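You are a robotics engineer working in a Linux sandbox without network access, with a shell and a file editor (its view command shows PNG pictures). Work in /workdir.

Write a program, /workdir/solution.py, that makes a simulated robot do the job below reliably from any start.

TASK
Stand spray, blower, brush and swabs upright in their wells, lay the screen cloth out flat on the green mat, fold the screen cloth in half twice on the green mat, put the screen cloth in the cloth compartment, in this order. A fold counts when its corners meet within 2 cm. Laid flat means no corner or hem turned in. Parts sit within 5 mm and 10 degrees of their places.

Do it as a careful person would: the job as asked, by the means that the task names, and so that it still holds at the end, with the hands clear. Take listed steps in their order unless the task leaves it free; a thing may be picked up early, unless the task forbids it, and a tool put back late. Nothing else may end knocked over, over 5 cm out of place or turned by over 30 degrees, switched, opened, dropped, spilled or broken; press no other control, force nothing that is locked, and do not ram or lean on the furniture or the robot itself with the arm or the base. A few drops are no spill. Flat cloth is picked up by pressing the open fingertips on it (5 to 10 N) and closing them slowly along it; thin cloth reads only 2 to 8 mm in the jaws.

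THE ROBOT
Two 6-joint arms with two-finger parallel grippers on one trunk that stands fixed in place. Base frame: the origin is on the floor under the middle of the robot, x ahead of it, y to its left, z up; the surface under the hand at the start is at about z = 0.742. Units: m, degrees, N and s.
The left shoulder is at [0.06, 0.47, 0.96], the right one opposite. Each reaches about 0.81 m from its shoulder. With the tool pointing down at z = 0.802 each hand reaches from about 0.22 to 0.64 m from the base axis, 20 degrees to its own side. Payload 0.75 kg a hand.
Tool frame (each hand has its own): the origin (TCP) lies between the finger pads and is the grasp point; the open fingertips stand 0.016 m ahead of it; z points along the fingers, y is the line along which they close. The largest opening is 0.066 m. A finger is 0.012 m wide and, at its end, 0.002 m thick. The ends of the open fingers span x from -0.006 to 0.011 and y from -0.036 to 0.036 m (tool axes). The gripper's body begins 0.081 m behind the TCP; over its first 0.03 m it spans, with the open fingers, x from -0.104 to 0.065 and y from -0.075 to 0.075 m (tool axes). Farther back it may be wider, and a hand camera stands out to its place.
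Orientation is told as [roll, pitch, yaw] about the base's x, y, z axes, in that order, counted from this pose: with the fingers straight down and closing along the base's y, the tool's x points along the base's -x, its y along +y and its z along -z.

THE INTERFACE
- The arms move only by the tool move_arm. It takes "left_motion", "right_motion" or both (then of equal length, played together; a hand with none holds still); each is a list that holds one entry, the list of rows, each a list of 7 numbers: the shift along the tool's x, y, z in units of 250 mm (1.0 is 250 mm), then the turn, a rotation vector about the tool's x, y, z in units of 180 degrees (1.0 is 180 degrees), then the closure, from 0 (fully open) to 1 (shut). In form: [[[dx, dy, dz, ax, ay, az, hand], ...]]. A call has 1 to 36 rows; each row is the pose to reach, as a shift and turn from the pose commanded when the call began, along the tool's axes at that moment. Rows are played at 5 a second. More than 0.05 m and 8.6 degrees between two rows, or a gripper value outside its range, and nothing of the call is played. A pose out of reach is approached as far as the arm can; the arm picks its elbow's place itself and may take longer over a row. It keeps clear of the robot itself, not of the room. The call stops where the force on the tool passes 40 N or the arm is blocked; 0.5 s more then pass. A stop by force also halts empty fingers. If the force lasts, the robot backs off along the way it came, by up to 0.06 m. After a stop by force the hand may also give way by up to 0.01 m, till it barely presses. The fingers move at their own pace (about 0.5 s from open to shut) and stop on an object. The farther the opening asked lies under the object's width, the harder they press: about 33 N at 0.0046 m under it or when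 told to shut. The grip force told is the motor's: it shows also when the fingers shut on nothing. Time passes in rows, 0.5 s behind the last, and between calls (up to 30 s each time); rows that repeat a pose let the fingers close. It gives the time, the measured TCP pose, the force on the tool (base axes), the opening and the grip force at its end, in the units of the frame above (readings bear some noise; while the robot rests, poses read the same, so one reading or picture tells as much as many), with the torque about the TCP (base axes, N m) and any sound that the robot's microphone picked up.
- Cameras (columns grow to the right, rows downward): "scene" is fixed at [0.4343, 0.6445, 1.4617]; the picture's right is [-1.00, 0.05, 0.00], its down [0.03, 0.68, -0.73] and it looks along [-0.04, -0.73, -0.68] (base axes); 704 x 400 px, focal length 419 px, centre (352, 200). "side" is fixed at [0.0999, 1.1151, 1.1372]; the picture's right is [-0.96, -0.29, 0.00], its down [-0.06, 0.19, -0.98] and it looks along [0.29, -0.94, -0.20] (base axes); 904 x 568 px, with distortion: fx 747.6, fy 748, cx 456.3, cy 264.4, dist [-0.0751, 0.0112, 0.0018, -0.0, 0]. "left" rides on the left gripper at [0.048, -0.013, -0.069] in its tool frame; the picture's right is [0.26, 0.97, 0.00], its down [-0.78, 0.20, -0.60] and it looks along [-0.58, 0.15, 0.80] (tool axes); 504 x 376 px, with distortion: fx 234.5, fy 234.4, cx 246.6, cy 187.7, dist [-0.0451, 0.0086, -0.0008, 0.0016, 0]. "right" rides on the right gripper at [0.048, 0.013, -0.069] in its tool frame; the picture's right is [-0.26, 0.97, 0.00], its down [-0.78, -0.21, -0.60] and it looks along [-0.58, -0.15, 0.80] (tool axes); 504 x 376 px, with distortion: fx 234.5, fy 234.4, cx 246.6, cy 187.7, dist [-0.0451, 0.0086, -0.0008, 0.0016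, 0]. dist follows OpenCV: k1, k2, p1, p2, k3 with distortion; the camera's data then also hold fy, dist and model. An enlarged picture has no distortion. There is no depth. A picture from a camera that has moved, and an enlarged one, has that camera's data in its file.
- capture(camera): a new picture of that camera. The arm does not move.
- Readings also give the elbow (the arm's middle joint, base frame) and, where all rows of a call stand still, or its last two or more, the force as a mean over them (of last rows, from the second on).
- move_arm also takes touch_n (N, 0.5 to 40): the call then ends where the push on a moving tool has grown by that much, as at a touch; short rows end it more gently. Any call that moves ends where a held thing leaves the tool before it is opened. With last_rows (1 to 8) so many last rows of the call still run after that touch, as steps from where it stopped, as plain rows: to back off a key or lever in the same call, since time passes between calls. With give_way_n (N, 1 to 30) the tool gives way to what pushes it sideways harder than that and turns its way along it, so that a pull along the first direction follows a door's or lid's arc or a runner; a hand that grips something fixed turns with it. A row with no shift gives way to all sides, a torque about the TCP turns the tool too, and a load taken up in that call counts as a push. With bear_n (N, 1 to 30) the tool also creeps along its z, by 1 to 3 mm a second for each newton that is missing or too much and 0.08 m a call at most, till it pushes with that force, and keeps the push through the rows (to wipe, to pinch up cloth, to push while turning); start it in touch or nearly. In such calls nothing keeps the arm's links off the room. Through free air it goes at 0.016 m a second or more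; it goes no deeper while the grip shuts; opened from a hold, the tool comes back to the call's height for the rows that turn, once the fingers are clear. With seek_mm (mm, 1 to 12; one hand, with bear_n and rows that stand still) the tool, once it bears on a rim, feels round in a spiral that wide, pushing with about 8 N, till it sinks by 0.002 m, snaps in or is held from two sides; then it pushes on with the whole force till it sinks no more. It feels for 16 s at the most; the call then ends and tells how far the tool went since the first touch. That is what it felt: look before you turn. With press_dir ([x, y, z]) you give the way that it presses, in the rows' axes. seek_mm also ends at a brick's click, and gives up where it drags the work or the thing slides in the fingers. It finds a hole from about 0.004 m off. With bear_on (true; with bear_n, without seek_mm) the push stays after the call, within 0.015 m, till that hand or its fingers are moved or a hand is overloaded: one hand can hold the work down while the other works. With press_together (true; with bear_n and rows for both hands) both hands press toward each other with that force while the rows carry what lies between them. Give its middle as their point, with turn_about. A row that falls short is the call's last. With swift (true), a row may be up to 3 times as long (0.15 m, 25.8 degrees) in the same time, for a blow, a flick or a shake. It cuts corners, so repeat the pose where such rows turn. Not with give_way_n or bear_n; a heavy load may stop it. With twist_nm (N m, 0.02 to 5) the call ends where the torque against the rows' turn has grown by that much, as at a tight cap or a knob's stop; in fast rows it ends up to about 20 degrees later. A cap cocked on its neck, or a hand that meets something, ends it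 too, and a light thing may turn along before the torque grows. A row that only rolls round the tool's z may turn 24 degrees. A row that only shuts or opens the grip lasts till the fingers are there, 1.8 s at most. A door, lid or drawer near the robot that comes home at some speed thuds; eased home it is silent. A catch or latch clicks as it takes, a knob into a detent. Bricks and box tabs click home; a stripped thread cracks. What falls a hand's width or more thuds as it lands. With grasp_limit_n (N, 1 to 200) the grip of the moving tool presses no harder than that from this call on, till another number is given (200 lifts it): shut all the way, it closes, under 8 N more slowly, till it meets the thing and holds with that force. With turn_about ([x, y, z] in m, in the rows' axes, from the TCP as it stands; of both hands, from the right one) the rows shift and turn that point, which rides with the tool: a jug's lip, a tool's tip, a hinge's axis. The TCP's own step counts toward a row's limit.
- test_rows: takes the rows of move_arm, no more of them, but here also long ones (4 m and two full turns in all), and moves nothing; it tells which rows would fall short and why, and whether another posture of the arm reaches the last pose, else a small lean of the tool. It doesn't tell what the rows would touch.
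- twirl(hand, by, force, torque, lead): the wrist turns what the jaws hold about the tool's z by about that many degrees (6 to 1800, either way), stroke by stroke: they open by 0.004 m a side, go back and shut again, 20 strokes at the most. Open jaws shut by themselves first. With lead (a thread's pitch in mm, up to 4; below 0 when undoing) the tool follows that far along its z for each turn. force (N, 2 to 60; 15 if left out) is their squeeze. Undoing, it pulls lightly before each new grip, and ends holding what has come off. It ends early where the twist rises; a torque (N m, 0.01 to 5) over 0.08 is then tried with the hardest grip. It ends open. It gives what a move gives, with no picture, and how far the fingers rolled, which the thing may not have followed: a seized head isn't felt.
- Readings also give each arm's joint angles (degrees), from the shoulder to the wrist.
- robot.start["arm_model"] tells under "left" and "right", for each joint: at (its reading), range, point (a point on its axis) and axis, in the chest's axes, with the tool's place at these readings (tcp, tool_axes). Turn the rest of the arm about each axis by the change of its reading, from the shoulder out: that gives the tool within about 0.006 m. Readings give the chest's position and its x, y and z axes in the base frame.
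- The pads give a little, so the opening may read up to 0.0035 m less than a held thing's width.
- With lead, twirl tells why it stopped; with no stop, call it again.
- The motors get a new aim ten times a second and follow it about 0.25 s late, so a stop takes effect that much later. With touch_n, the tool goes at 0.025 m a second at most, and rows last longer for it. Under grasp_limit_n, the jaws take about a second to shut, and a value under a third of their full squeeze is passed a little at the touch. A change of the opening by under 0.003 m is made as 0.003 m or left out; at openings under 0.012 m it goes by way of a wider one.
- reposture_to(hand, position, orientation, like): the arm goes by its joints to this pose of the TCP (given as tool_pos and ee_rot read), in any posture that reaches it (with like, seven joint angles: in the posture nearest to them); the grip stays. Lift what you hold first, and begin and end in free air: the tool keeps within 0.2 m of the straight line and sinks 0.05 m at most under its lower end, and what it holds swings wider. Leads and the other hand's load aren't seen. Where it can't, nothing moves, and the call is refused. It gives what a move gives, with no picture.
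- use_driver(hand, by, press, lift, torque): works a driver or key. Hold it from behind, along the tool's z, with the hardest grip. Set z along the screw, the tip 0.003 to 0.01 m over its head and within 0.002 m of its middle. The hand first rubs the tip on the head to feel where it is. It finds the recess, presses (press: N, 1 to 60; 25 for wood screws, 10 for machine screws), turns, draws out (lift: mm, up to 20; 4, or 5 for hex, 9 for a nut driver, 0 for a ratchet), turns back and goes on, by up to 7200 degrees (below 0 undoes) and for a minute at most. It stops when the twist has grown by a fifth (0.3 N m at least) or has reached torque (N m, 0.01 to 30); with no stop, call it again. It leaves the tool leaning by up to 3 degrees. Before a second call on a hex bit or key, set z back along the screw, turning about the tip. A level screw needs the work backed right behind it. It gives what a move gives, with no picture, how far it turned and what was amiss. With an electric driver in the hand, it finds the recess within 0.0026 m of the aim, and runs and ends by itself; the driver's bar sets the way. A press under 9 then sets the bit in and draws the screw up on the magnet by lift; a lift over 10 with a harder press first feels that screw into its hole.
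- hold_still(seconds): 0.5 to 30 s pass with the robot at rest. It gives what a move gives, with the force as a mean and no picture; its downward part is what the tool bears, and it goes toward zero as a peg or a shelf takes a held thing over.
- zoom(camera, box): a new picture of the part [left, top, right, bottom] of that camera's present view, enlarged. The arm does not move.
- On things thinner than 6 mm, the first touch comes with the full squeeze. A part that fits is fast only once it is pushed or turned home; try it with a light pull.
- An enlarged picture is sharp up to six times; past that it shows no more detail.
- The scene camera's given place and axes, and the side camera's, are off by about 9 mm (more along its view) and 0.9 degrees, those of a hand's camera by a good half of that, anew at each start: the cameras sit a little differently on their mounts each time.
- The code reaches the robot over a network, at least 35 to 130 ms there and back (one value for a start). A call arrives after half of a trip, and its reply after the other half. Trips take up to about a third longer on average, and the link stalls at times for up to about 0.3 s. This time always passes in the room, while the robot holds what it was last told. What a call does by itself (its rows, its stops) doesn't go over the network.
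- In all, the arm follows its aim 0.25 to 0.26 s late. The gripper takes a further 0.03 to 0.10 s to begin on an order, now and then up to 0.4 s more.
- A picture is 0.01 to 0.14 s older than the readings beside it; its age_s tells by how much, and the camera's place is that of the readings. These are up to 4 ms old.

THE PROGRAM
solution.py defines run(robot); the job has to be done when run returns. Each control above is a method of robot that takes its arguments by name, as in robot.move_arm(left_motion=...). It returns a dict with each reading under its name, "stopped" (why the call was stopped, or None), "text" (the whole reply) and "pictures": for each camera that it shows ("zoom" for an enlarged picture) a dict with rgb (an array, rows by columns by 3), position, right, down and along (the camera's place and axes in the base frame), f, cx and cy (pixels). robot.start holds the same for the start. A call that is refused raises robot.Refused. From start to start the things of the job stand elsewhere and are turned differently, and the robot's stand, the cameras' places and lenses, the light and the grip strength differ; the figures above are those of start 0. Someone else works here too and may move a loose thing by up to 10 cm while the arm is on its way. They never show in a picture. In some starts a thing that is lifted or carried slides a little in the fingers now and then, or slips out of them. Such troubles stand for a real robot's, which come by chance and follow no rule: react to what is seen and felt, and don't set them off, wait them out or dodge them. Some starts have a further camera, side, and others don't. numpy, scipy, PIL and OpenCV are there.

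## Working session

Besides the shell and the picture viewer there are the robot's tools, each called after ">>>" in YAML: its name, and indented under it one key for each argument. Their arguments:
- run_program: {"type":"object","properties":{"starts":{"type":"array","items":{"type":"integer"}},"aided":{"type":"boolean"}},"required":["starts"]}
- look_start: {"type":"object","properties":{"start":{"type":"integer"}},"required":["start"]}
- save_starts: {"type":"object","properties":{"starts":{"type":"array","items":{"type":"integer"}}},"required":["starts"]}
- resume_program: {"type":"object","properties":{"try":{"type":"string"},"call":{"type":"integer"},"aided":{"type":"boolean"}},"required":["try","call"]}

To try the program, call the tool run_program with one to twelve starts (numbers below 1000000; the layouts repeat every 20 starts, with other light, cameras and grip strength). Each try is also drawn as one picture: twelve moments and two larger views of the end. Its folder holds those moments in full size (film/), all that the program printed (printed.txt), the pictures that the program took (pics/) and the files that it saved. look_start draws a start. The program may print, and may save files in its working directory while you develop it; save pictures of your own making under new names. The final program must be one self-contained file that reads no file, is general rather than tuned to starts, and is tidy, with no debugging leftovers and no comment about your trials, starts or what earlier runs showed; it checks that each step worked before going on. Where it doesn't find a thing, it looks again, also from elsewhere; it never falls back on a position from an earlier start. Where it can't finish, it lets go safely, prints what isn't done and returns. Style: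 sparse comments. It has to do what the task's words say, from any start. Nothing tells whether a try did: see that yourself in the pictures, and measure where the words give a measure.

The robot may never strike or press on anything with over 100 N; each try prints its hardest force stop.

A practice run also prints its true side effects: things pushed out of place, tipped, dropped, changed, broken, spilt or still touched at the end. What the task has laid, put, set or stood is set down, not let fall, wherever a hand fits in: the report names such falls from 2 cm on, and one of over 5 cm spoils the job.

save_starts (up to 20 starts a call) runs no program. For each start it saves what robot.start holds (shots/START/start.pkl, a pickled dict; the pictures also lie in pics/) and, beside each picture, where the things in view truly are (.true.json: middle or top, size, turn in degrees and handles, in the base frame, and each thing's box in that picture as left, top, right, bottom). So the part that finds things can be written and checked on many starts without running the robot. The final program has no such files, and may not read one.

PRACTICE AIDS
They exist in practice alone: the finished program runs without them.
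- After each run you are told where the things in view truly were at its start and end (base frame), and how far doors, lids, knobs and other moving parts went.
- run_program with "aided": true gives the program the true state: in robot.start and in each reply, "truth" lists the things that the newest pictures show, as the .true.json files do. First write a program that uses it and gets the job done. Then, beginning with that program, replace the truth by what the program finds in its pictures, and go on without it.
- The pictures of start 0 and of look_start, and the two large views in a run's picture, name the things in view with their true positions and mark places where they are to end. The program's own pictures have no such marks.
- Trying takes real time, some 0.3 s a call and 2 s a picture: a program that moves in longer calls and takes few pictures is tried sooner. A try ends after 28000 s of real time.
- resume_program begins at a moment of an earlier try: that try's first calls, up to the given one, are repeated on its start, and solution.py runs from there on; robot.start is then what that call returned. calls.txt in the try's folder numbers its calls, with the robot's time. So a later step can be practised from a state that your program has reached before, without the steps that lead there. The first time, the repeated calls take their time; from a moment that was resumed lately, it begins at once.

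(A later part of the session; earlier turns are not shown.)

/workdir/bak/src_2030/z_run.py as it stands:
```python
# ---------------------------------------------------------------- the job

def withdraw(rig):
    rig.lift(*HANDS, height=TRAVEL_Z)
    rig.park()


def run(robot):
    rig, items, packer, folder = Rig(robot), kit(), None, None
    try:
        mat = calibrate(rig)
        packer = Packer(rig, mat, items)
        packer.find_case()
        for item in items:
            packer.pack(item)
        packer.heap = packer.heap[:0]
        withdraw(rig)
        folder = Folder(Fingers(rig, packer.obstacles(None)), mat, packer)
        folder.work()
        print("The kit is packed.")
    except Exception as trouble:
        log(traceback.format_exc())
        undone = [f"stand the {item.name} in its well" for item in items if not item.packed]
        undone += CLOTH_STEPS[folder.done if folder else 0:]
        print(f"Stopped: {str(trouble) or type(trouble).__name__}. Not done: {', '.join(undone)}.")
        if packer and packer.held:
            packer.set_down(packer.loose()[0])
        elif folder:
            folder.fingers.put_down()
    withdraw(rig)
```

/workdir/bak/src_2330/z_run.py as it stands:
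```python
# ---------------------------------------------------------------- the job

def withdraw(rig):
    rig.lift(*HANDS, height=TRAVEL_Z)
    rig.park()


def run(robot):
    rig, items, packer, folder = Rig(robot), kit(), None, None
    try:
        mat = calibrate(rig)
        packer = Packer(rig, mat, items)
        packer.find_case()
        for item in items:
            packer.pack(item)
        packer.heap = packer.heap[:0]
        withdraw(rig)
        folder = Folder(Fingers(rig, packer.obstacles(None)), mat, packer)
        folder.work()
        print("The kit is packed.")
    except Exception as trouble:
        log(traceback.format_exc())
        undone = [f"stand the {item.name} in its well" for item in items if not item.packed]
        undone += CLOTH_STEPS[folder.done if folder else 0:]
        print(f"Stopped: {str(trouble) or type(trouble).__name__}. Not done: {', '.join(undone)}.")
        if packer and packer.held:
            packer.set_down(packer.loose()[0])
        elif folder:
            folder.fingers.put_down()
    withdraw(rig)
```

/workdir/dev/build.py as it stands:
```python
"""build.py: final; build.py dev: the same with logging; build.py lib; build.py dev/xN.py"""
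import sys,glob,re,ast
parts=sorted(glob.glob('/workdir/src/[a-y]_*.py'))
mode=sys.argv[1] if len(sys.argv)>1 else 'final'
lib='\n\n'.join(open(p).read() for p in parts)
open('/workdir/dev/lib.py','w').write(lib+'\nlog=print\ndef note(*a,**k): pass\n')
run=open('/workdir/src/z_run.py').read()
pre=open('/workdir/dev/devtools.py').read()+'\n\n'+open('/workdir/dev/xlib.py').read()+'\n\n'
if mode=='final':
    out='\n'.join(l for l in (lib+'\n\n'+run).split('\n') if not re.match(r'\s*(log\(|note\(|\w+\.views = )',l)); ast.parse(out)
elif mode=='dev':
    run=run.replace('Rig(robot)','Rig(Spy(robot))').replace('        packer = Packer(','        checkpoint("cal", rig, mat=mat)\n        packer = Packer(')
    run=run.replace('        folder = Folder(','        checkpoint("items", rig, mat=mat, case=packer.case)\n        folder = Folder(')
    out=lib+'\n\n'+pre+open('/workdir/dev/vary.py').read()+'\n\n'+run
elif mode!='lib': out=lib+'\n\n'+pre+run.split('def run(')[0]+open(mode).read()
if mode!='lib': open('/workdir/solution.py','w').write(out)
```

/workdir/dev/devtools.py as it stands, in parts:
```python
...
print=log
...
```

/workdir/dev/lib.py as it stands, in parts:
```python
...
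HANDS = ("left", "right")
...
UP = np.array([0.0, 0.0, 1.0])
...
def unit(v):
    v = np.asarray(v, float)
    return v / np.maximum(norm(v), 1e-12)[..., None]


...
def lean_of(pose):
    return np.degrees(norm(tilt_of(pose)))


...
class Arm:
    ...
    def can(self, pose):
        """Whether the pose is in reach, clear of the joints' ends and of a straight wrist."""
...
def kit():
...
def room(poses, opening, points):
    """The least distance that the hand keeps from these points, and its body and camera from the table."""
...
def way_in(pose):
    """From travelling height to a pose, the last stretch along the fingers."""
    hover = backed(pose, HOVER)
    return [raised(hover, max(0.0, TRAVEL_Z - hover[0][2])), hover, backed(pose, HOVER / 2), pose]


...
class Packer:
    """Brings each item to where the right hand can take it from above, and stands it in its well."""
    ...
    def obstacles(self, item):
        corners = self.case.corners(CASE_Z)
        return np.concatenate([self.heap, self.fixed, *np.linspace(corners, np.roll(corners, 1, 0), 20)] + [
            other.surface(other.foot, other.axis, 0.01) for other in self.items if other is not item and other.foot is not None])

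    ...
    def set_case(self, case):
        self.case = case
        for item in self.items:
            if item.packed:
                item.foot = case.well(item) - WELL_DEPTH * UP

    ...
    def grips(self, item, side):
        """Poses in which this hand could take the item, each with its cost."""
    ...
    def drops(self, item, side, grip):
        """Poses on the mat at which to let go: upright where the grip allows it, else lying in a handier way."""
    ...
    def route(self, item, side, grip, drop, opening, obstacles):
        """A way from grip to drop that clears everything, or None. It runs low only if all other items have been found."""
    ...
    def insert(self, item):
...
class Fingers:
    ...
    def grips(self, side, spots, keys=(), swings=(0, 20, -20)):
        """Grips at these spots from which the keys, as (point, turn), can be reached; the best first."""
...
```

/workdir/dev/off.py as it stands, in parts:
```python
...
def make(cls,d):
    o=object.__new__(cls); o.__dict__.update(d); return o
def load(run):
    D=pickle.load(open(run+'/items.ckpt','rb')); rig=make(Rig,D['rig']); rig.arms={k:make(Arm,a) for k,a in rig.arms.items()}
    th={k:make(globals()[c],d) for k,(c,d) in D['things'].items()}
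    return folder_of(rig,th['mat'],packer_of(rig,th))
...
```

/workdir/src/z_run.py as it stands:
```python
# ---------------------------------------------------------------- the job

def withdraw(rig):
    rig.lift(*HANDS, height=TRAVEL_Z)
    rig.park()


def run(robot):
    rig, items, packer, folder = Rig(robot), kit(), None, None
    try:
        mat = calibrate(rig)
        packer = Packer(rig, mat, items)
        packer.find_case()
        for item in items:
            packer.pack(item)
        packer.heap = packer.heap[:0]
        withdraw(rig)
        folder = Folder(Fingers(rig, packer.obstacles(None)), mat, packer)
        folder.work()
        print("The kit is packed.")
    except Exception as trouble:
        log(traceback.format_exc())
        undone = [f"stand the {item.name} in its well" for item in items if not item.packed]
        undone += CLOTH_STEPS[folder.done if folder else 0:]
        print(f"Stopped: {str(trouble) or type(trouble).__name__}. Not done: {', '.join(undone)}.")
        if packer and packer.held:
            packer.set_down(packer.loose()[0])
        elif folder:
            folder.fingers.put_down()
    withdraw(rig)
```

View /workdir/tmp/g1.png

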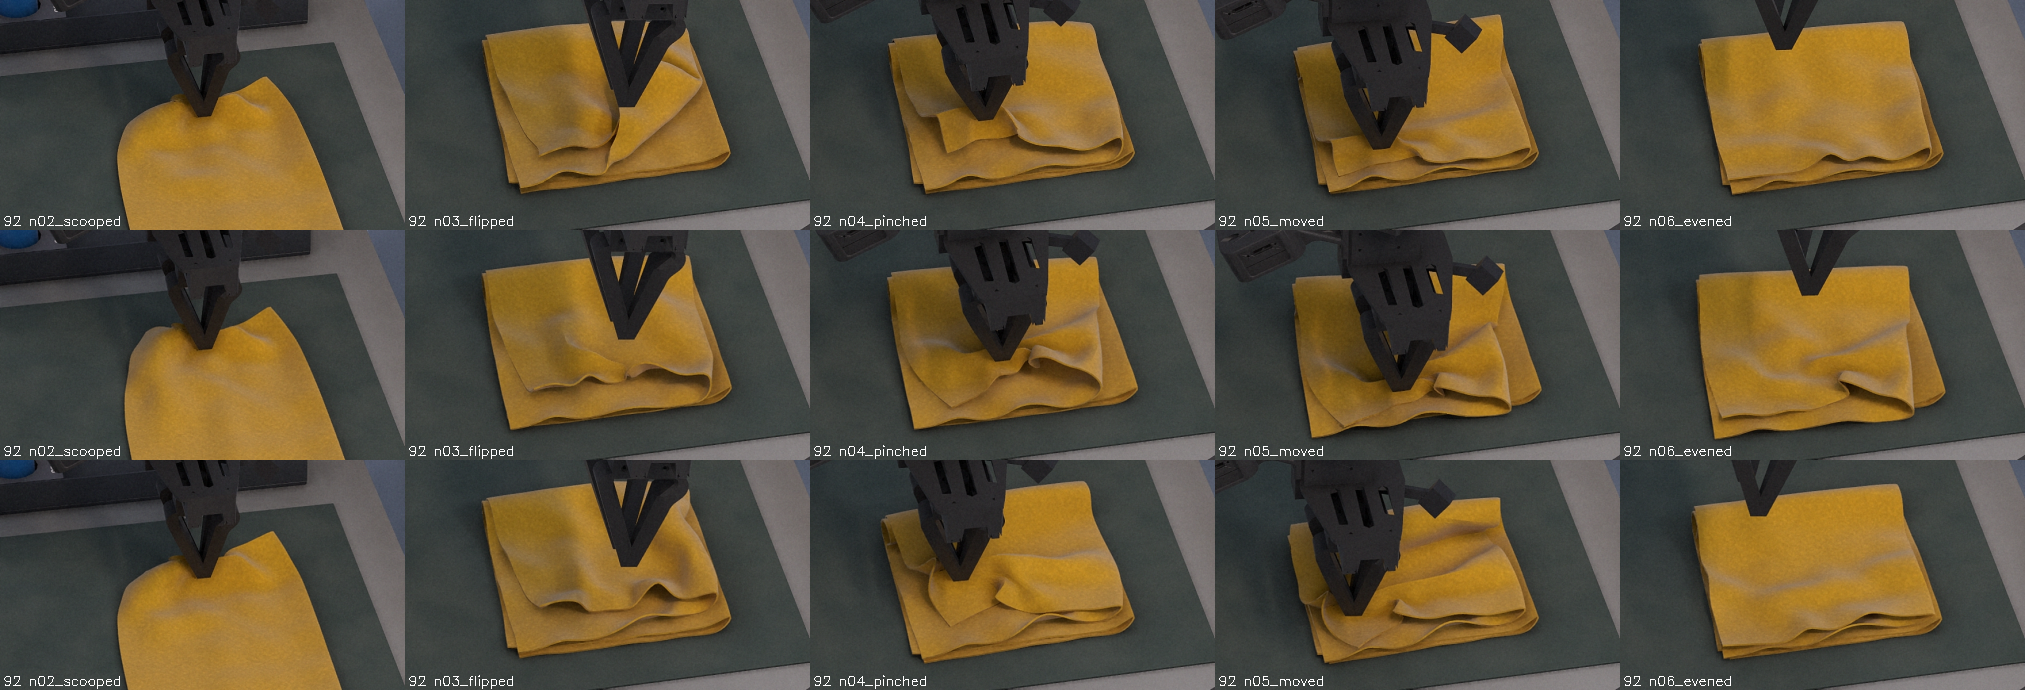

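```bash
cd /workdir; grep -n -i "blower\|LOST\|Stopped" runs/082_start93/log.txt | cut -c1-230 | head -50
```

```text
4:find blower [(1.01, array([0.57 , 0.266, 0.738]), array([0., 0., 1.])), (1.01, array([0.57 , 0.266, 0.737]), array([0., 0., 1.]))]
24:find blower [(1.01, array([0.57 , 0.266, 0.738]), array([0., 0., 1.])), (1.01, array([0.57 , 0.266, 0.738]), array([0., 0., 1.]))]
27:plan blower (0.05, 'left', 0.066) [0.57  0.266 0.788] 25.999999999999993 [array([0.57 , 0.266, 0.933]), array([ 0.382, -0.099,  0.937]), array([ 0.382, -0.099,  0.804])]
28:n10_hover blower c 96 t 174.6 w 311 foot [571.9 265.3 737.4] axis [0. 0.] r 1.03  true [0.569, 0.264, 0.802] 0 gap [0.0659, 0.0458]
29:gripped blower left 0.0447 21.8 (array([0.021, 0.   , 0.046]), array([-0.438, -0.003, -0.899]))
30:   [99] move_arm stopped: stopped in row 6 (left hand): the held thing left the tool; the commanded pose is now the measured one
31:LOST blower ['    self.check_grip(item, side)', '    ~~~~~~~~~~~~~~~^^^^^^^^^^^^', '  File "solution.py", line 1496, in check_grip', '    raise Lost']
32:find blower [(0.55, array([0.602, 0.331, 0.74 ]), array([0., 0., 1.])), (0.53, array([0.607, 0.352, 0.74 ]), array([0., 0., 1.])), (0.97, array([0.591, 0.304, 0.763]), array([ 0.416,  0.909, -0.013])), (0.98, array([0.591, 0.30
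35:LOST blower ['    self.step(item)', '    ~~~~~~~~~^^^^^^', '  File "solution.py", line 1631, in step', '    raise Lost']
36:find blower [(0.55, array([0.603, 0.33 , 0.741]), array([0., 0., 1.])), (0.55, array([0.608, 0.343, 0.739]), array([0., 0., 1.])), (0.98, array([0.591, 0.304, 0.762]), array([ 0.408,  0.913, -0.003])), (0.98, array([0.591, 0.30
39:LOST blower ['    self.step(item)', '    ~~~~~~~~~^^^^^^', '  File "solution.py", line 1631, in step', '    raise Lost']
40:find blower [(0.55, array([0.605, 0.336, 0.74 ]), array([0., 0., 1.])), (0.54, array([0.608, 0.344, 0.741]), array([0., 0., 1.])), (0.98, array([0.591, 0.303, 0.762]), array([ 0.41 ,  0.912, -0.006])), (0.97, array([0.591, 0.30
43:LOST blower ['    self.step(item)', '    ~~~~~~~~~^^^^^^', '  File "solution.py", line 1631, in step', '    raise Lost']
44:find blower [(0.55, array([0.606, 0.34 , 0.743]), array([0., 0., 1.])), (0.55, array([0.606, 0.342, 0.741]), array([0., 0., 1.])), (0.98, array([0.591, 0.304, 0.763]), array([ 0.411,  0.912, -0.007])), (0.98, array([0.591, 0.30
47:LOST blower ['    self.step(item)', '    ~~~~~~~~~^^^^^^', '  File "solution.py", line 1631, in step', '    raise Lost']
48:find blower [(0.54, array([0.605, 0.333, 0.74 ]), array([0., 0., 1.])), (0.54, array([0.607, 0.344, 0.741]), array([0., 0., 1.])), (0.97, array([0.591, 0.304, 0.762]), array([ 0.409,  0.913, -0.005])), (0.97, array([0.591, 0.30
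51:LOST blower ['    self.step(item)', '    ~~~~~~~~~^^^^^^', '  File "solution.py", line 1631, in step', '    raise Lost']
52:find blower [(0.55, array([0.604, 0.331, 0.74 ]), array([0., 0., 1.])), (0.54, array([0.609, 0.346, 0.741]), array([0., 0., 1.])), (0.97, array([0.591, 0.304, 0.762]), array([0.408, 0.913, 0.002])), (0.97, array([0.591, 0.303, 
55:LOST blower ['    self.step(item)', '    ~~~~~~~~~^^^^^^', '  File "solution.py", line 1631, in step', '    raise Lost']
56:find blower [(0.55, array([0.607, 0.34 , 0.742]), array([0., 0., 1.])), (0.53, array([0.609, 0.352, 0.74 ]), array([0., 0., 1.])), (0.97, array([0.591, 0.304, 0.762]), array([ 0.409,  0.912, -0.003])), (0.97, array([0.591, 0.30
59:LOST blower ['    self.step(item)', '    ~~~~~~~~~^^^^^^', '  File "solution.py", line 1631, in step', '    raise Lost']
60:find blower [(0.55, array([0.607, 0.34 , 0.739]), array([0., 0., 1.])), (0.53, array([0.61 , 0.353, 0.739]), array([0., 0., 1.])), (0.97, array([0.591, 0.304, 0.763]), array([ 0.412,  0.911, -0.009])), (0.97, array([0.59 , 0.30
63:LOST blower ['    self.step(item)', '    ~~~~~~~~~^^^^^^', '  File "solution.py", line 1631, in step', '    raise Lost']
64:find blower [(0.55, array([0.603, 0.334, 0.742]), array([0., 0., 1.])), (0.54, array([0.607, 0.344, 0.741]), array([0., 0., 1.])), (0.97, array([0.59 , 0.304, 0.763]), array([ 0.412,  0.911, -0.007])), (0.97, array([0.59 , 0.30
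67:LOST blower ['    self.step(item)', '    ~~~~~~~~~^^^^^^', '  File "solution.py", line 1631, in step', '    raise Lost']
68:find blower [(0.53, array([0.601, 0.332, 0.739]), array([0., 0., 1.])), (0.53, array([0.609, 0.353, 0.74 ]), array([0., 0., 1.])), (0.97, array([0.591, 0.304, 0.763]), array([ 0.41 ,  0.912, -0.006])), (0.97, array([0.591, 0.30
71:LOST blower ['    self.step(item)', '    ~~~~~~~~~^^^^^^', '  File "solution.py", line 1631, in step', '    raise Lost']
72:find blower [(0.55, array([0.603, 0.33 , 0.74 ]), array([0., 0., 1.])), (0.54, array([0.607, 0.344, 0.741]), array([0., 0., 1.])), (0.97, array([0.591, 0.304, 0.763]), array([ 0.412,  0.911, -0.006])), (0.97, array([0.591, 0.30
75:LOST blower ['    self.step(item)', '    ~~~~~~~~~^^^^^^', '  File "solution.py", line 1631, in step', '    raise Lost']
82:<run_path>.GiveUp: the blower could not be stood in its well
84:Stopped: the blower could not be stood in its well. Not done: stand the blower in its well, stand the brush in its well, stand the swabs in its well, lay the cloth out flat, fold it once, fold it a second time, put it in its co
```

```bash
cd /workdir; sed -n 130,400p src/f_wells.py
```

```text
        item.foot, item.axis = best[1:]

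    def grips(self, item, side):
        """Poses in which this hand could take the item, each with its cost."""
        arm, centre = self.rig.arms[side], item.foot + item.grip * item.axis
        out = arm.outward(centre)
        if item.axis[2] > 0.7:
            return [((centre, facing(out + swing, lean)), abs(swing) / 60 + abs(lean - 25) / 25)
                    for swing in range(-90, 91, 15) for lean in (0, 15, 20, 26, 33, 40, 48, 56, 64)]
        grips = []
        for lean, spin, roll in itertools.product((40, 32, 26, 20, 10, 0, -15, -30, -45), (180, 0), (0, 12, -12, 24, -24)):
            axes = rotation(np.radians(roll) * item.axis) @ facing(bearing(-item.axis), lean, spin)
            short = max(0.0, TIP + (0.002 + abs(axes[2, :2]) @ (0.006, item.radius + 0.011) - item.radius) / -axes[2, 2])
            if short < TIP - 0.003:
                grips.append((backed((centre, axes), short),
                              abs(lean - 32) / 20 if lean >= 20 and spin and not roll else 4 + (abs(lean) + 2 * abs(roll)) / 20))
        return grips

    def drops(self, item, side, grip):
        """Poses on the mat at which to let go: upright where the grip allows it, else lying in a handier way."""
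        arm, right = self.rig.arms[side], self.rig.arms["right"]
        foot, axis = (item.foot - grip[0]) @ grip[1], item.axis @ grip[1]
        upright = axis[2] < -0.3 and axis[0] < 0.1 and (item.axis[2] > 0.7 or abs(grip[1][2, 1]) < 0.1)
        for local in itertools.product((-0.04, -0.08, -0.12, 0.0), (0.06, 0.02, 0.1, -0.04) if upright else (0.06, 0.0, 0.11, -0.05)):
            spot = self.mat.point(local)
            out = arm.outward(spot)
            if upright:
                if all(right.can(pose) for pose in way_in((at(spot, MAT_Z + item.grip), facing(90)))):
                    for swing in (0, 25, -25):
                        axes = facing(out + swing, np.degrees(np.arctan2(-axis[0], -axis[2])))
                        yield at(spot, MAT_Z) - axes @ foot, axes
            else:
                for heading in (105, -5, 125):
                    turn, centre = yawed(heading - bearing(-item.axis)), item.foot + item.grip * item.axis
                    yield at(spot, centre[2] + MAT_Z - TABLE_Z) + turn @ (grip[0] - centre), turn @ grip[1]

    def route(self, item, side, grip, drop, opening, obstacles):
        """A way from grip to drop that clears everything, or None. It runs low only if all other items have been found."""
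        arm, body = self.rig.arms[side], (item.surface(item.foot, item.axis, 0.012) - grip[0]) @ grip[1]
        if not all(arm.can(pose) for pose in way_in(drop)) or room(way_in(drop), opening, obstacles) < 0.016:
            return None
        for height in sorted((0.015, 0.04, 0.07, 0.1, 0.145), reverse=not self.knows_others(item)):
            route = [raised(grip, height), raised(drop, height)]
            poses = route[:1] + arm.line(*route, 14)
            points = np.array([position + body @ axes.T for position, axes in poses])
            near = obstacles[obstacles[:, 2] > points[..., 2].min() - 0.015]
            if (points[..., 2].min() > MAT_Z + 0.008 and all(arm.can(pose) for pose in poses)
                    and room(poses[1:], item.width, obstacles) > 0.012
                    and (not len(near) or cKDTree(near).query(points[1:].reshape(-1, 3))[0].min() > 0.016)):
                return route + [raised(drop, 0.012)]
        return None

    def plan(self, item):
        """The clearest way to bring the item onto the mat: its room, side, opening, grip and route; or None."""
        obstacles, choices = self.obstacles(item), []
        for side in HANDS:
            for grip, cost in self.grips(item, side):
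                if all(self.rig.arms[side].can(pose) for pose in way_in(grip)):
                    cost += sum(norm(point - grip[0]) < 0.012 and norm(turn_between(axes, grip[1])) < 0.4 for point, axes in self.tried)
                    for play in (0.02, 0.012):
                        opening = min(JAW, 2 * item.radius + play)
                        clear = room(way_in(grip), opening, obstacles)
                        choices.append((cost + 2 * (play < 0.02) + 400 * max(0.0, 0.016 - clear), clear, side, opening, grip))
        for _, clear, side, opening, grip in sorted(choices, key=lambda choice: choice[0])[:60]:
            for drop in self.drops(item, side, grip):
                route = self.route(item, side, grip, drop, opening, obstacles)
                if route:
                    return clear, side, opening, grip, route
        return None

    def take(self, item, side, grip, opening):
        """Looks at the item once more from close by and grips it. Gives how far it was from where it was thought."""
        rig, arm, other = self.rig, self.rig.arms[side], HANDS[side == "left"]
        rig.lift(*HANDS, height=TRAVEL_Z)
        if norm(rig.arms[other].goal[0] - grip[0]) < 0.35:
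            rig.park(other)
        if rig.move(speed=0.22, closures={side: 0.0}, **{side: way_in(grip)[:2]}):
            raise Lost
        view = rig.look(side)
        rating, foot, axis = item.on_table(item.foot, item.axis, [view], 0.006)
        note("hover", rig, item=item, place=(foot, axis), view=view, rating=rating)
        if rating < LIKELY + (0.05 if norm(foot - item.foot) > 0.004 else -0.05) or norm(foot - item.foot) > 0.02:
            raise Lost
        turn = yawed(bearing(axis) - bearing(item.axis)) if axis[2] < 0.7 else np.eye(3)
        grip, shift = (foot + turn @ (grip[0] - item.foot), turn @ grip[1]), foot - item.foot
        item.foot, item.axis = foot, axis
        if rig.move(speed=0.07, closures={side: 1 - opening / JAW}, **{side: [backed(grip, HOVER - 0.01), grip]}):
            self.fixed = np.r_[self.fixed, tip_of(arm.pose) + np.outer((-0.5, 0.5), opening * grip[1][:, 1])]
            rig.move(**{side: backed(arm.goal, 0.04)})
            raise Lost
        rig.settle(side)
        rig.jaws({side: 0.0}, grasp_limit_n=GRIP_FORCE)
        position, axes = arm.pose
        self.held, self.refuge = ((foot - position) @ axes, axis @ axes), grip
        log("gripped", item.name, side, arm.gap, rig.reply[side + "_finger_force"], self.held)
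        self.check_grip(item, side)
        return shift

    def check_grip(self, item, side):
        """Keeps track of where the held item is, and of whether it still is held."""
        position, axes = self.rig.arms[side].pose
        item.foot, item.axis = position + axes @ self.held[0], axes @ self.held[1]
        if not 0.4 * item.width < self.rig.arms[side].gap < 2 * item.radius + 0.004:
            raise Lost

    def carry(self, item, side, route, speed=0.14):
        stopped = self.rig.move(speed=speed, **{side: route})
        self.check_grip(item, side)
        if stopped:
            raise Lost

    def see_in_hand(self, item, side):
        view = self.rig.look(side)
        position, axes = view.tool
        self.check_grip(item, side)
        freedom = np.r_[shifts([item.axis, np.cross(item.axis, axes[:, 1]), axes[:, 1]], (0.005, 0.0025, 0.001)),
                        turns([axes[:, 1], np.cross(item.axis, axes[:, 1])], (3, 0.7))]
        for width in (1, 3):
            rating, foot, axis = item.fit(item.foot, item.axis, [view], freedom * width, 0.06)
            note("held", self.rig, item=item, place=(foot, axis), view=view, rating=rating)
            if rating > LIKELY + 0.05:
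                item.foot, item.axis, self.held = foot, axis, ((foot - position) @ axes, axis @ axes)
                return view
        raise Lost

    def standing(self, foot, axes):
        """The pose, turned about like this, at which the held item stands upright on this spot."""
        axes = upright_to(axes @ self.held[1]).T @ axes
        return foot - axes @ self.held[0], axes

    def let_go(self, item, side, play=0.016):
        rig, arm = self.rig, self.rig.arms[side]
        rig.jaws({side: min(JAW, 2 * item.radius + play)}, rows=4, grasp_limit_n=200)
        self.held = None
        rig.move(speed=0.12, **{side: way_in(arm.goal)[1::-1]})

    def set_down(self, item):
        """Puts the item back, if a hand still holds it, and opens that hand."""
        for side, arm in self.rig.arms.items():
            if arm.closure > 0.9:
                if arm.gap > 0.008:
                    height = max(arm.goal[0][2], self.refuge[0][2] + 0.05)
                    self.rig.move(speed=0.1, **{side: [(at(pose[0], height), pose[1]) for pose in (arm.goal, self.refuge)]
                                                + [raised(self.refuge, 0.025)]})
                    self.rig.press(side, 3, rows=15)
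                self.let_go(item, side)

    def bring(self, item, side, opening, grip, route):
        rig = self.rig
        self.tried.append(grip)
        shift = self.take(item, side, grip, opening)
        self.carry(item, side, [(route[0][0] + shift, route[0][1])] + route[1:])
        drop = self.refuge = raised(route[-1], -0.012)
        self.see_in_hand(item, side)
        if item.axis[2] > 0.7:
            drop = self.standing(at(item.foot, MAT_Z), drop[1])
        self.carry(item, side, [raised(drop, 0.012), raised(drop, 0.004)], 0.06)
        rig.settle(side)
        rig.press(side, 3, rows=6)
        self.check_grip(item, side)
        note("stood", rig, item=item)
        self.let_go(item, side)

    def aim(self, item):
        """With the item in hand beside its well, gives where the well is."""
        others = [other for other in self.items if other.packed] + [item]
        for _ in range(3):
            axes = facing(90 + self.case.yaw)
            beside = at(self.case.point(item.well + [-0.045, 0.012]), self.case.z + 0.016)
            self.carry(item, "right", self.standing(beside, axes))
            view = self.see_in_hand(item, "right")
            case, rating = self.case.fit(view, self.loose(), (0.003, 0.003, 0.001, 0.5), others)
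            close, match = case.fit(view, [item], (0.001, 0.001, 0.0001, 0.01), others)
            note("well", self.rig, item=item, case=close, view=view, rating=(rating, match))
            if min(rating, match) > LIKELY and item.foot[2] > case.z + 0.004:
                self.set_case(case)
                return close.well(item)
            if min(rating, match) <= LIKELY:
                self.find_case()
                self.cross_case(item)
        raise Lost

    def cross_case(self, item):
        over = at(self.case.point([0.0, item.well[1] + 0.012]), self.case.z + 0.018)
        self.carry(item, "right", [self.standing(at(item.foot, max(item.foot[2], over[2])), self.rig.arms["right"].goal[1]),
                                   self.standing(over, facing(90 + self.case.yaw))])

    def push_in(self, item, well, **options):
        """Presses the item down and gives how deep it then is in the well."""
        self.rig.press("right", 4, rows=8, **options)
        self.check_grip(item, "right")
        note("in", self.rig, item=item, well=well)
        return well[2] - item.foot[2]

    def insert(self, item):
        rig, arm = self.rig, self.rig.arms["right"]
        self.carry(item, "right", raised(arm.goal, 0.02), 0.08)
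        self.see_in_hand(item, "right")
        self.cross_case(item)
        for attempt, aside in enumerate(TRIES):
            well, axes = self.aim(item) + at(aside, 0), facing(90 + self.case.yaw)
            self.carry(item, "right", self.standing(well + 0.017 * UP, axes), 0.08)
            rig.home_in("right", [self.standing(well + height * UP, axes) for height in (0.013, 0.01, 0.007, 0.004, -0.005)])
            depth = self.push_in(item, well)
            if depth < 0.004 and attempt % 3 == 2:
                depth = self.push_in(item, well, seek_mm=4)
            if 0.004 < depth < WELL_DEPTH - 0.005:
                depth = self.push_in(item, well)
            if depth > 0.008:
                return self.let_go(item, "right", 0.012)
            self.carry(item, "right", raised(arm.goal, depth + 0.016), 0.06)
        raise Lost

    def seated(self, item, view):
        """Whether the item is seen to stand in its well."""
        home = self.case.well(item) - WELL_DEPTH * UP
        rating, item.foot, item.axis = item.fit(home, UP, [view], np.r_[shifts(np.eye(3), (0.0015, 0.0015, 0.005)),
                                                                      turns(np.eye(3)[:2], (2, 2))], 0.06)
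        note("seated", self.rig, item=item, place=(item.foot, item.axis), view=view, rating=rating, well=home)
        return rating > LIKELY - 0.1 and self.in_well(item)

    def in_well(self, item):
        return abs(item.foot + WELL_DEPTH * UP - self.case.well(item)).max() < 0.008 and item.axis[2] > np.cos(np.radians(8))

    def step(self, item):
        """One move that brings the item nearer to its well."""
        grip = (item.foot + item.grip * item.axis, facing(90 + self.case.yaw))
        opening = min(JAW, 2 * item.radius + 0.016)
        if (item.axis[2] > 0.96 and all(self.rig.arms["right"].can(pose) for pose in way_in(grip))
                and room(way_in(grip), opening, self.obstacles(item)) > 0.004):
            self.take(item, "right", grip, opening)
            self.insert(item)
            item.packed = self.seated(item, self.rig.look("right"))
            if not item.packed:
                raise Lost
            return
        plan = self.plan(item)
        if plan is None:
            raise Lost
        log("plan", item.name, plan[:3], plan[3][0], lean_of(plan[3]), [p[0] for p in plan[4]])
        self.bring(item, *plan[1:])

    def pack(self, item):
        known = False
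        for _ in range(12):
            if not known:
                self.survey(item)
                if self.in_well(item):
                    item.packed = True
                    return
            try:
                self.step(item)
                known = True
            except Lost:
                log("LOST", item.name, traceback.format_exc().split("\n")[-6:-2])
                known = False
                self.set_down(item)
            if item.packed:
                return
        raise GiveUp(f"the {item.name} could not be stood in its well")

    def confirm(self, view):
        """Stands those items in their wells again that are no longer seen there."""
        for item in self.items:
            item.packed = self.seated(item, view)
        for item in self.loose():
            self.pack(item)
```

```bash
cd /workdir; sed -n 1,129p src/f_wells.py; cat dev/off.py; sed -n 1,12p runs/082_start93/log.txt | cut -c1-250; sed -n 32,35p runs/082_start93/log.txt | cut -c1-600
```

```text
# ---------------------------------------------------------------- putting the items into their wells

TRAVEL_Z = 0.92
HOVER = 0.09
GRIP_FORCE = 20
TABLE_END = -0.505
WELL_DEPTH = CASE_Z - FLOOR_Z
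# How far aside each try at a well aims; every third also feels round for it.
TRIES = [(0, 0), (0, 0), (0, 0), (0, 0.002), (0, -0.002), (0, 0), (0.002, 0), (-0.002, 0), (0, 0)]
LOOKOUTS = [(0.56, 0.24), (0.42, 0.28), (0.46, -0.08), (0.44, -0.42), (0.66, 0.05), (0.66, -0.3)]


def hand_boxes(opening):
    """Low and high corners, in tool axes, of boxes around the body, the camera and the fingers."""
    boxes = [((-0.104, -0.075, -0.3), (0.065, 0.075, -0.081)), ((0.028, -0.04, -0.09), (0.07, 0.04, -0.05))]
    for back in np.arange(0.006, 0.1, 0.012):
        half = opening / 2 + 0.003 + 0.42 * back
        boxes.append(((-0.006 - 0.1 * back, -half, TIP - back - 0.006), (0.009 + 0.1 * back, half, TIP - back + 0.006)))
    return np.moveaxis(np.array(boxes), 1, 0)


def room(poses, opening, points):
    """The least distance that the hand keeps from these points, and its body and camera from the table."""
    low, high = hand_boxes(opening)
    least = 0.05
    for position, axes in poses:
        local = ((points[norm(points - position) < 0.24] - position) @ axes)[:, None]
        lowest = position[2] + np.minimum(low[:2] * axes[2], high[:2] * axes[2]).sum(1).min()
        least = min(least, lowest - MAT_Z, np.maximum(low - local, local - high).max(2).min(initial=1))
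    return least


def backed(pose, distance):
    return pose[0] - distance * pose[1][:, 2], pose[1]


def way_in(pose):
    """From travelling height to a pose, the last stretch along the fingers."""
    hover = backed(pose, HOVER)
    return [raised(hover, max(0.0, TRAVEL_Z - hover[0][2])), hover, backed(pose, HOVER / 2), pose]


def heap_in(views):
    """Points that are yellow in every view that shows them."""
    points = np.moveaxis(np.mgrid[0.22:0.7:0.012, -0.3:0.5:0.012, 0.75:0.83:0.012], 0, -1).reshape(-1, 3)
    shown = np.array([view.shows(points) for view in views])
    yellow = np.array([sample(yellowness(view), view.project(points), 0) > 0.5 for view in views])
    return points[(yellow | ~shown).all(0) & (yellow & shown).any(0)] - 0.012 * UP


def fixtures(mat):
    """Points on the robot's platform, and on the wall, the tester box and its leaning sign around the mat."""
    platform = np.mgrid[0.17:0.17:1j, -0.56:0.56:0.02, 0.775:0.835:4j].reshape(3, -1).T
    wall = np.mgrid[-0.36:0.44:0.02, TABLE_END:TABLE_END:1j, 0.75:1.2:0.02].reshape(3, -1).T
    tester = np.mgrid[0.127:0.235:12j, 0.545:0.8:30j, 0.77:0.81:5j].reshape(3, -1).T
    sign = np.linspace((0.235, 0, 0.77), (0.395, 0, 1.0), 20)[:, None] + np.outer(np.arange(0.44, 0.8, 0.015), (0, 1, 0))
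    return np.r_[platform, np.r_[wall, tester, sign.reshape(-1, 3)] + at(mat.centre, 0)]


class Packer:
    """Brings each item to where the right hand can take it from above, and stands it in its well."""

    def __init__(self, rig, mat, items):
        self.rig, self.mat, self.items = rig, mat, items
        self.case, self.heap, self.fixed = None, np.zeros((0, 3)), fixtures(mat)
        self.held, self.refuge, self.tried = None, None, []

    def loose(self):
        return [item for item in self.items if not item.packed]

    def obstacles(self, item):
        corners = self.case.corners(CASE_Z)
        return np.concatenate([self.heap, self.fixed, *np.linspace(corners, np.roll(corners, 1, 0), 20)] + [
            other.surface(other.foot, other.axis, 0.01) for other in self.items if other is not item and other.foot is not None])

    def go_look(self, side, spot, distance):
        rig, other = self.rig, HANDS[side == "left"]
        spot = spot[0], max(spot[1], self.mat.centre[1] + TABLE_END + 0.12)
        rig.lift(*HANDS, height=TRAVEL_Z)
        rig.move(speed=0.22, closures={side: 0.0} if self.held is None else None,
                 **{side: rig.vantage(side, at(spot, TABLE_Z), distance), other: rig.parked(other)})
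        return rig.look(side)

    def find_case(self):
        """Finds the case by its empty wells or, once they are filled, by the items. Gives the view."""
        loose, packed = self.loose(), [item for item in self.items if item.packed]
        for aside in ((0, 0), (0.08, 0.06), (-0.02, -0.1)):
            if len(loose) > 1:
                spot = self.mat.point([0.0, -0.335]) if self.case is None else self.case.point([0.04, 0])
                view = self.go_look("right", spot + aside, 0.3)
                case, rating = Case.rough(view, loose, packed).fit(view, loose, (0.005, 0.005, 0.002, 1.5), packed, outline=True)
            else:
                view = self.go_look("right", self.case.point([-0.025, 0.015]) + aside, 0.35)
                case, rating = Case.rough(view, loose, packed).fit_items(view, packed)
            log("case", case.centre, case.yaw, case.z, rating)
            if rating > LIKELY:
                self.set_case(case)
                return view
        raise GiveUp("the kit case was not found")

    def set_case(self, case):
        self.case = case
        for item in self.items:
            if item.packed:
                item.foot = case.well(item) - WELL_DEPTH * UP

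    def knows_others(self, item):
        return all(other.sure for other in self.loose() if other is not item)

    def survey(self, item):
        """Finds this item, and on the way the other loose ones and the heap of cloth."""
        spots = LOOKOUTS if item.foot is None else [item.foot[:2]] + LOOKOUTS
        views, best = [], (0.0,)
        for spot in spots:
            views.append(self.go_look("left" if spot[1] > 0 else "right", spot, 0.42))
            pair = [views[-1], self.rig.look("scene")]
            if len(views) == 1 and (spot[1] > 0 or not len(self.heap)):
                self.heap = heap_in(pair)
            for other in self.loose():
                if other is item or other.foot is None or spot[1] > 0:
                    found = other.find(pair)
                    if other is item:
                        best = max(best, found, key=lambda place: place[0])
                    elif found[0] > (LIKELY if other.foot is None else SURE):
                        other.foot, other.axis, other.sure = *found[1:], found[0] > SURE
            if best[0] > SURE and (len(views) > 1 or self.knows_others(item)):
                break
        if best[0] < LIKELY:
            raise GiveUp(f"the {item.name} was not found")
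"""offline helpers: a Folder with no robot, from a run's checkpoint and stored looks"""
import sys,pickle,time,glob
sys.path.insert(0,'/workdir/dev')
src=open('/workdir/dev/lib.py').read()+'\n'+open('/workdir/dev/xlib.py').read()
exec(src); np.set_printoptions(linewidth=200, suppress=True, precision=3)
def make(cls,d):
    o=object.__new__(cls); o.__dict__.update(d); return o
def load(run):
    D=pickle.load(open(run+'/items.ckpt','rb')); rig=make(Rig,D['rig']); rig.arms={k:make(Arm,a) for k,a in rig.arms.items()}
    th={k:make(globals()[c],d) for k,(c,d) in D['things'].items()}
    return folder_of(rig,th['mat'],packer_of(rig,th))
def sheet_of(f):
    vs,t=pickle.load(open(f,'rb')); vs=[make(View,v) for v in vs]; s=sheet_in(vs,CLOTH_Z); s.views=vs; return s,t
CHECKPOINT cal call 49 time 71.1
case [ 0.425 -0.455] 0.6701576840399912 0.7653722454046045 0.6938194
find spray [(0.74, array([0.576, 0.37 , 0.74 ]), array([0., 0., 1.])), (0.74, array([0.576, 0.37 , 0.74 ]), array([0., 0., 1.]))]
find blower [(1.01, array([0.57 , 0.266, 0.738]), array([0., 0., 1.])), (1.01, array([0.57 , 0.266, 0.737]), array([0., 0., 1.]))]
find brush [(0.88, array([0.54 , 0.125, 0.739]), array([0., 0., 1.])), (0.53, array([0.576, 0.37 , 0.743]), array([0., 0., 1.]))]
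find swabs [(0.81, array([0.359, 0.328, 0.736]), array([0., 0., 1.])), (0.81, array([0.359, 0.331, 0.738]), array([0., 0., 1.]))]
plan spray (np.float64(0.015165215479550617), 'left', np.float64(0.054000000000000006)) [0.576 0.37  0.806] 25.999999999999996 [array([0.576, 0.37 , 0.951]), array([ 0.422, -0.059,  0.953]), array([ 0.422, -0.059,  0.82 ])]
n01_hover spray c 56 t 100.4 w 217 foot [575.8 369.5 739.7] axis [0. 0.] r 0.76  true [0.575, 0.367, 0.799] 0 gap [0.066, 0.066]
gripped spray left 0.0329 22.1 (array([ 0.03, -0.  ,  0.06]), array([-0.443,  0.003, -0.897]))
n02_held spray c 61 t 112.9 w 233 foot [421.  -58.  749.8] axis [-0.004  0.002] r 0.94  true [0.419, -0.06, 0.808] 0 gap [0.0329, 0.066]
n03_stood spray c 65 t 119.4 w 241 foot [424.3 -62.  743.4] axis [-0.01  0.02] r None  true [0.423, -0.063, 0.802] 1 gap [0.0329, 0.066]
n04_hover spray c 71 t 133.5 w 257 foot [425.2 -63.2 742.7] axis [-0.01  0.02] r 0.77  true [0.423, -0.064, 0.801] 0 gap [0.0499, 0.066]
find blower [(0.55, array([0.602, 0.331, 0.74 ]), array([0., 0., 1.])), (0.53, array([0.607, 0.352, 0.74 ]), array([0., 0., 1.])), (0.97, array([0.591, 0.304, 0.763]), array([ 0.416,  0.909, -0.013])), (0.98, array([0.591, 0.304, 0.763]), array([ 0.412,  0.911, -0.008])), (0.98, array([0.591, 0.304, 0.763]), array([ 0.413,  0.911, -0.008])), (0.98, array([0.591, 0.304, 0.762]), array([ 0.413,  0.911, -0.007]))]
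find brush [(0.86, array([0.54 , 0.126, 0.74 ]), array([0., 0., 1.])), (0.86, array([0.54 , 0.127, 0.74 ]), array([0., 0., 1.]))]
find swabs [(0.81, array([0.359, 0.33 , 0.738]), array([0., 0., 1.])), (0.81, array([0.358, 0.331, 0.739]), array([0., 0., 1.]))]
LOST blower ['    self.step(item)', '    ~~~~~~~~~^^^^^^', '  File "solution.py", line 1631, in step', '    raise Lost']
```

```bash
cd /workdir; python3 dev/build.py lib; cat > dev/t30.py <<'EOF'
import sys; sys.path.insert(0,'/workdir/dev')
from off import *
D=pickle.load(open('runs/082_start93/cal.ckpt','rb')); rig=make(Rig,D['rig']); rig.arms={k:make(Arm,a) for k,a in rig.arms.items()}
mat=make(Rectangle,D['things']['mat'][1]) if D['things']['mat'][0]=='Rectangle' else make(globals()[D['things']['mat'][0]],D['things']['mat'][1])
C=pickle.load(open('runs/082_start92/items.ckpt','rb'))['things']['case']; 
P=Packer(rig,mat,kit()); P.items[0].packed=True; P.set_case(make(globals()[C[0]],C[1]))
it=P.items[1]; it.foot=np.array([.591,.304,.763]); it.axis=unit([.412,.911,0.])
for o,f in zip(P.items[2:],([.54,.126,.74],[.359,.33,.74])): o.foot=np.array(f); o.axis=UP; o.sure=True
ob=P.obstacles(it)
print(it.grip,it.radius,it.width)
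for side in HANDS:
    for g,c in P.grips(it,side):
        ok=[bool(rig.arms[side].can(p)) for p in way_in(g)]
        if any(ok):
            print(side,round(c,1),round(lean_of(g)),ok,round(room(way_in(g),.066,ob),3), sum(P.route(it,side,g,d,.066,ob) is not None for d in P.drops(it,side,g)) if all(ok) else '')
EOF
python3 dev/t30.py | head -60
```

```text
0.05 0.023 0.046
left 7.2 41 [False, True, True, True] -0.039 
left 8.4 46 [True, True, True, True] -0.041 0
left 7.2 41 [False, True, True, True] -0.024 
left 8.4 46 [True, True, True, True] -0.028 0
left 6.8 34 [True, True, True, True] -0.027 2
left 8.0 39 [True, True, True, True] -0.032 0
left 6.8 34 [True, True, True, True] -0.018 3
left 8.0 39 [True, True, True, True] -0.02 0
left 0.3 26 [False, False, False, True] -0.014 
left 6.5 28 [True, True, True, True] -0.019 2
left 7.7 35 [True, True, True, True] -0.025 0
left 5.3 26 [False, False, False, True] -0.017 
left 6.5 28 [True, True, True, True] -0.016 3
left 7.7 35 [True, True, True, True] -0.018 0
left 0.6 20 [False, False, True, True] -0.005 
left 6.2 23 [True, True, True, True] -0.011 2
left 7.4 31 [True, True, True, True] -0.019 0
left 5.0 20 [False, False, True, True] -0.015 
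left 6.2 23 [True, True, True, True] -0.019 2
left 7.4 31 [True, True, True, True] -0.018 0
left 4.5 10 [False, True, True, True] 0.006 
left 5.7 16 [True, True, True, True] 0.002 0
left 6.9 26 [True, True, True, True] -0.002 0
left 4.5 10 [False, True, True, True] -0.006 
left 5.7 16 [True, True, True, True] -0.011 0
left 6.9 26 [True, True, True, True] -0.012 0
left 4.0 0 [True, True, True, True] 0.016 3
left 5.2 12 [True, True, True, True] 0.021 1
left 6.4 24 [True, True, True, True] 0.015 1
left 4.0 0 [True, True, True, True] 0.003 1
left 5.2 12 [True, True, True, True] -0.003 0
left 6.4 24 [True, True, True, True] -0.006 0
left 4.8 15 [True, True, True, True] 0.027 11
left 6.0 19 [True, True, True, True] 0.029 9
left 7.2 28 [True, True, True, True] 0.035 8
left 4.8 15 [True, True, True, True] 0.02 2
left 6.0 19 [True, True, True, True] 0.014 3
left 7.2 28 [True, True, True, True] 0.013 3
left 5.5 30 [True, True, True, True] 0.029 17
left 6.7 32 [True, True, True, True] 0.023 16
left 7.9 38 [True, True, True, True] 0.021 16
left 5.5 30 [True, True, True, True] 0.029 7
left 6.7 32 [True, True, True, True] 0.026 7
left 7.9 38 [True, True, True, True] 0.015 7
left 6.2 45 [True, True, True, True] 0.007 0
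left 7.5 46 [True, True, True, True] 0.0 0
left 8.7 50 [True, True, True, True] -0.001 0
left 6.2 45 [True, True, True, True] -0.002 0
left 7.5 46 [True, True, True, True] -0.009 0
left 8.7 50 [True, True, True, True] -0.017 0
```

```bash
cd /workdir; grep -rn -A8 "def clasp" bak/*/g_fingers.py | head -12; grep -rn "^LOOP" bak/ | head -2; grep -h "grabbed\|released\|ell\|VARIANT" runs/079_*/log.txt runs/08[01]_*/log.txt | cut -c1-200 | head -20
```

```text
bak/src_2000/g_fingers.py:99:    def clasp(self, side):
bak/src_2000/g_fingers.py-100-        """Closes the fingers round a loop of cloth, without pressing on what lies under it."""
bak/src_2000/g_fingers.py-101-        self.rig.jaws({side: 0.0}, rows=6)
bak/src_2000/g_fingers.py-102-        self.rig.jaws({side: 0.0})
bak/src_2000/g_fingers.py-103-        log("clasped", self.arms[side].gap)
bak/src_2000/g_fingers.py-104-
bak/src_2000/g_fingers.py-105-    def carry(self, speed, **routes):
bak/src_2000/g_fingers.py-106-        stopped = self.rig.move(speed=speed, **routes)
bak/src_2000/g_fingers.py-107-        if stopped or any(self.arms[side].gap < EMPTY for side in routes):
bak/src_2000/i_folds.py:12:LOOP = 0.04
VARIANT 0
released tip [384, -232, 855] rel [[48, 109, 11], [60, 71, 1], [74, 96, 9], [73, 104, 1]] max 41 40 top 23 0.0351
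ell 0.13982958568412399
grabbed tip [377, -261, 749] rel [[56, 138, 10], [67, 100, 1], [82, 123, 9], [80, 132, 1]] max 41 40 top 23 0.0063
released tip [384, -522, 856] rel [[45, 137, 8], [74, 122, 3], [72, 125, 6], [68, 135, 3]] max 33 33 top 19 0.0354
VARIANT 0
ell 0.13575690593801545
grabbed tip [404, -78, 745] rel [[99, 89, 19], [104, 111, 2], [105, 109, 1], [100, 112, 1]] max 29 23 top 35 0.0021
released tip [384, -517, 855] rel [[73, 113, 19], [64, 150, 5], [65, 149, 4], [62, 150, 3]] max 42 39 top 35 0.0351
VARIANT 0
n07_seated spray c 418 t 774.5 w 177 foot [ 516.5 -375.5  743.3] axis [-0.    -0.009] r 0.72 off well [ 0.2  0.8 -0.7] true [0.521, -0.38, 0.803] 0 gap [0.066, 0.066]
n08_seated blower c 418 t 774.5 w 177 foot [ 519.7 -432.8  739.8] axis [ 0.007 -0.009] r 0.92 off well [ 3.3  0.5 -4.2] true [0.522, -0.437, 0.806] 0 gap [0.066, 0.066]
n09_seated brush c 418 t 774.5 w 177 foot [ 524.9 -484.4  732.4] axis [ 0.037 -0.028] r 0.78 off well [  8.4   1.  -11.6] true [0.52, -0.489, 0.799] 0 gap [0.066, 0.066]
n10_seated swabs c 418 t 774.5 w 178 foot [ 518.  -530.1  743.7] axis [-0.015  0.002] r 0.69 off well [ 1.5 -0.6 -0.3] true [0.52, -0.533, 0.788] 0 gap [0.066, 0.066]
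```

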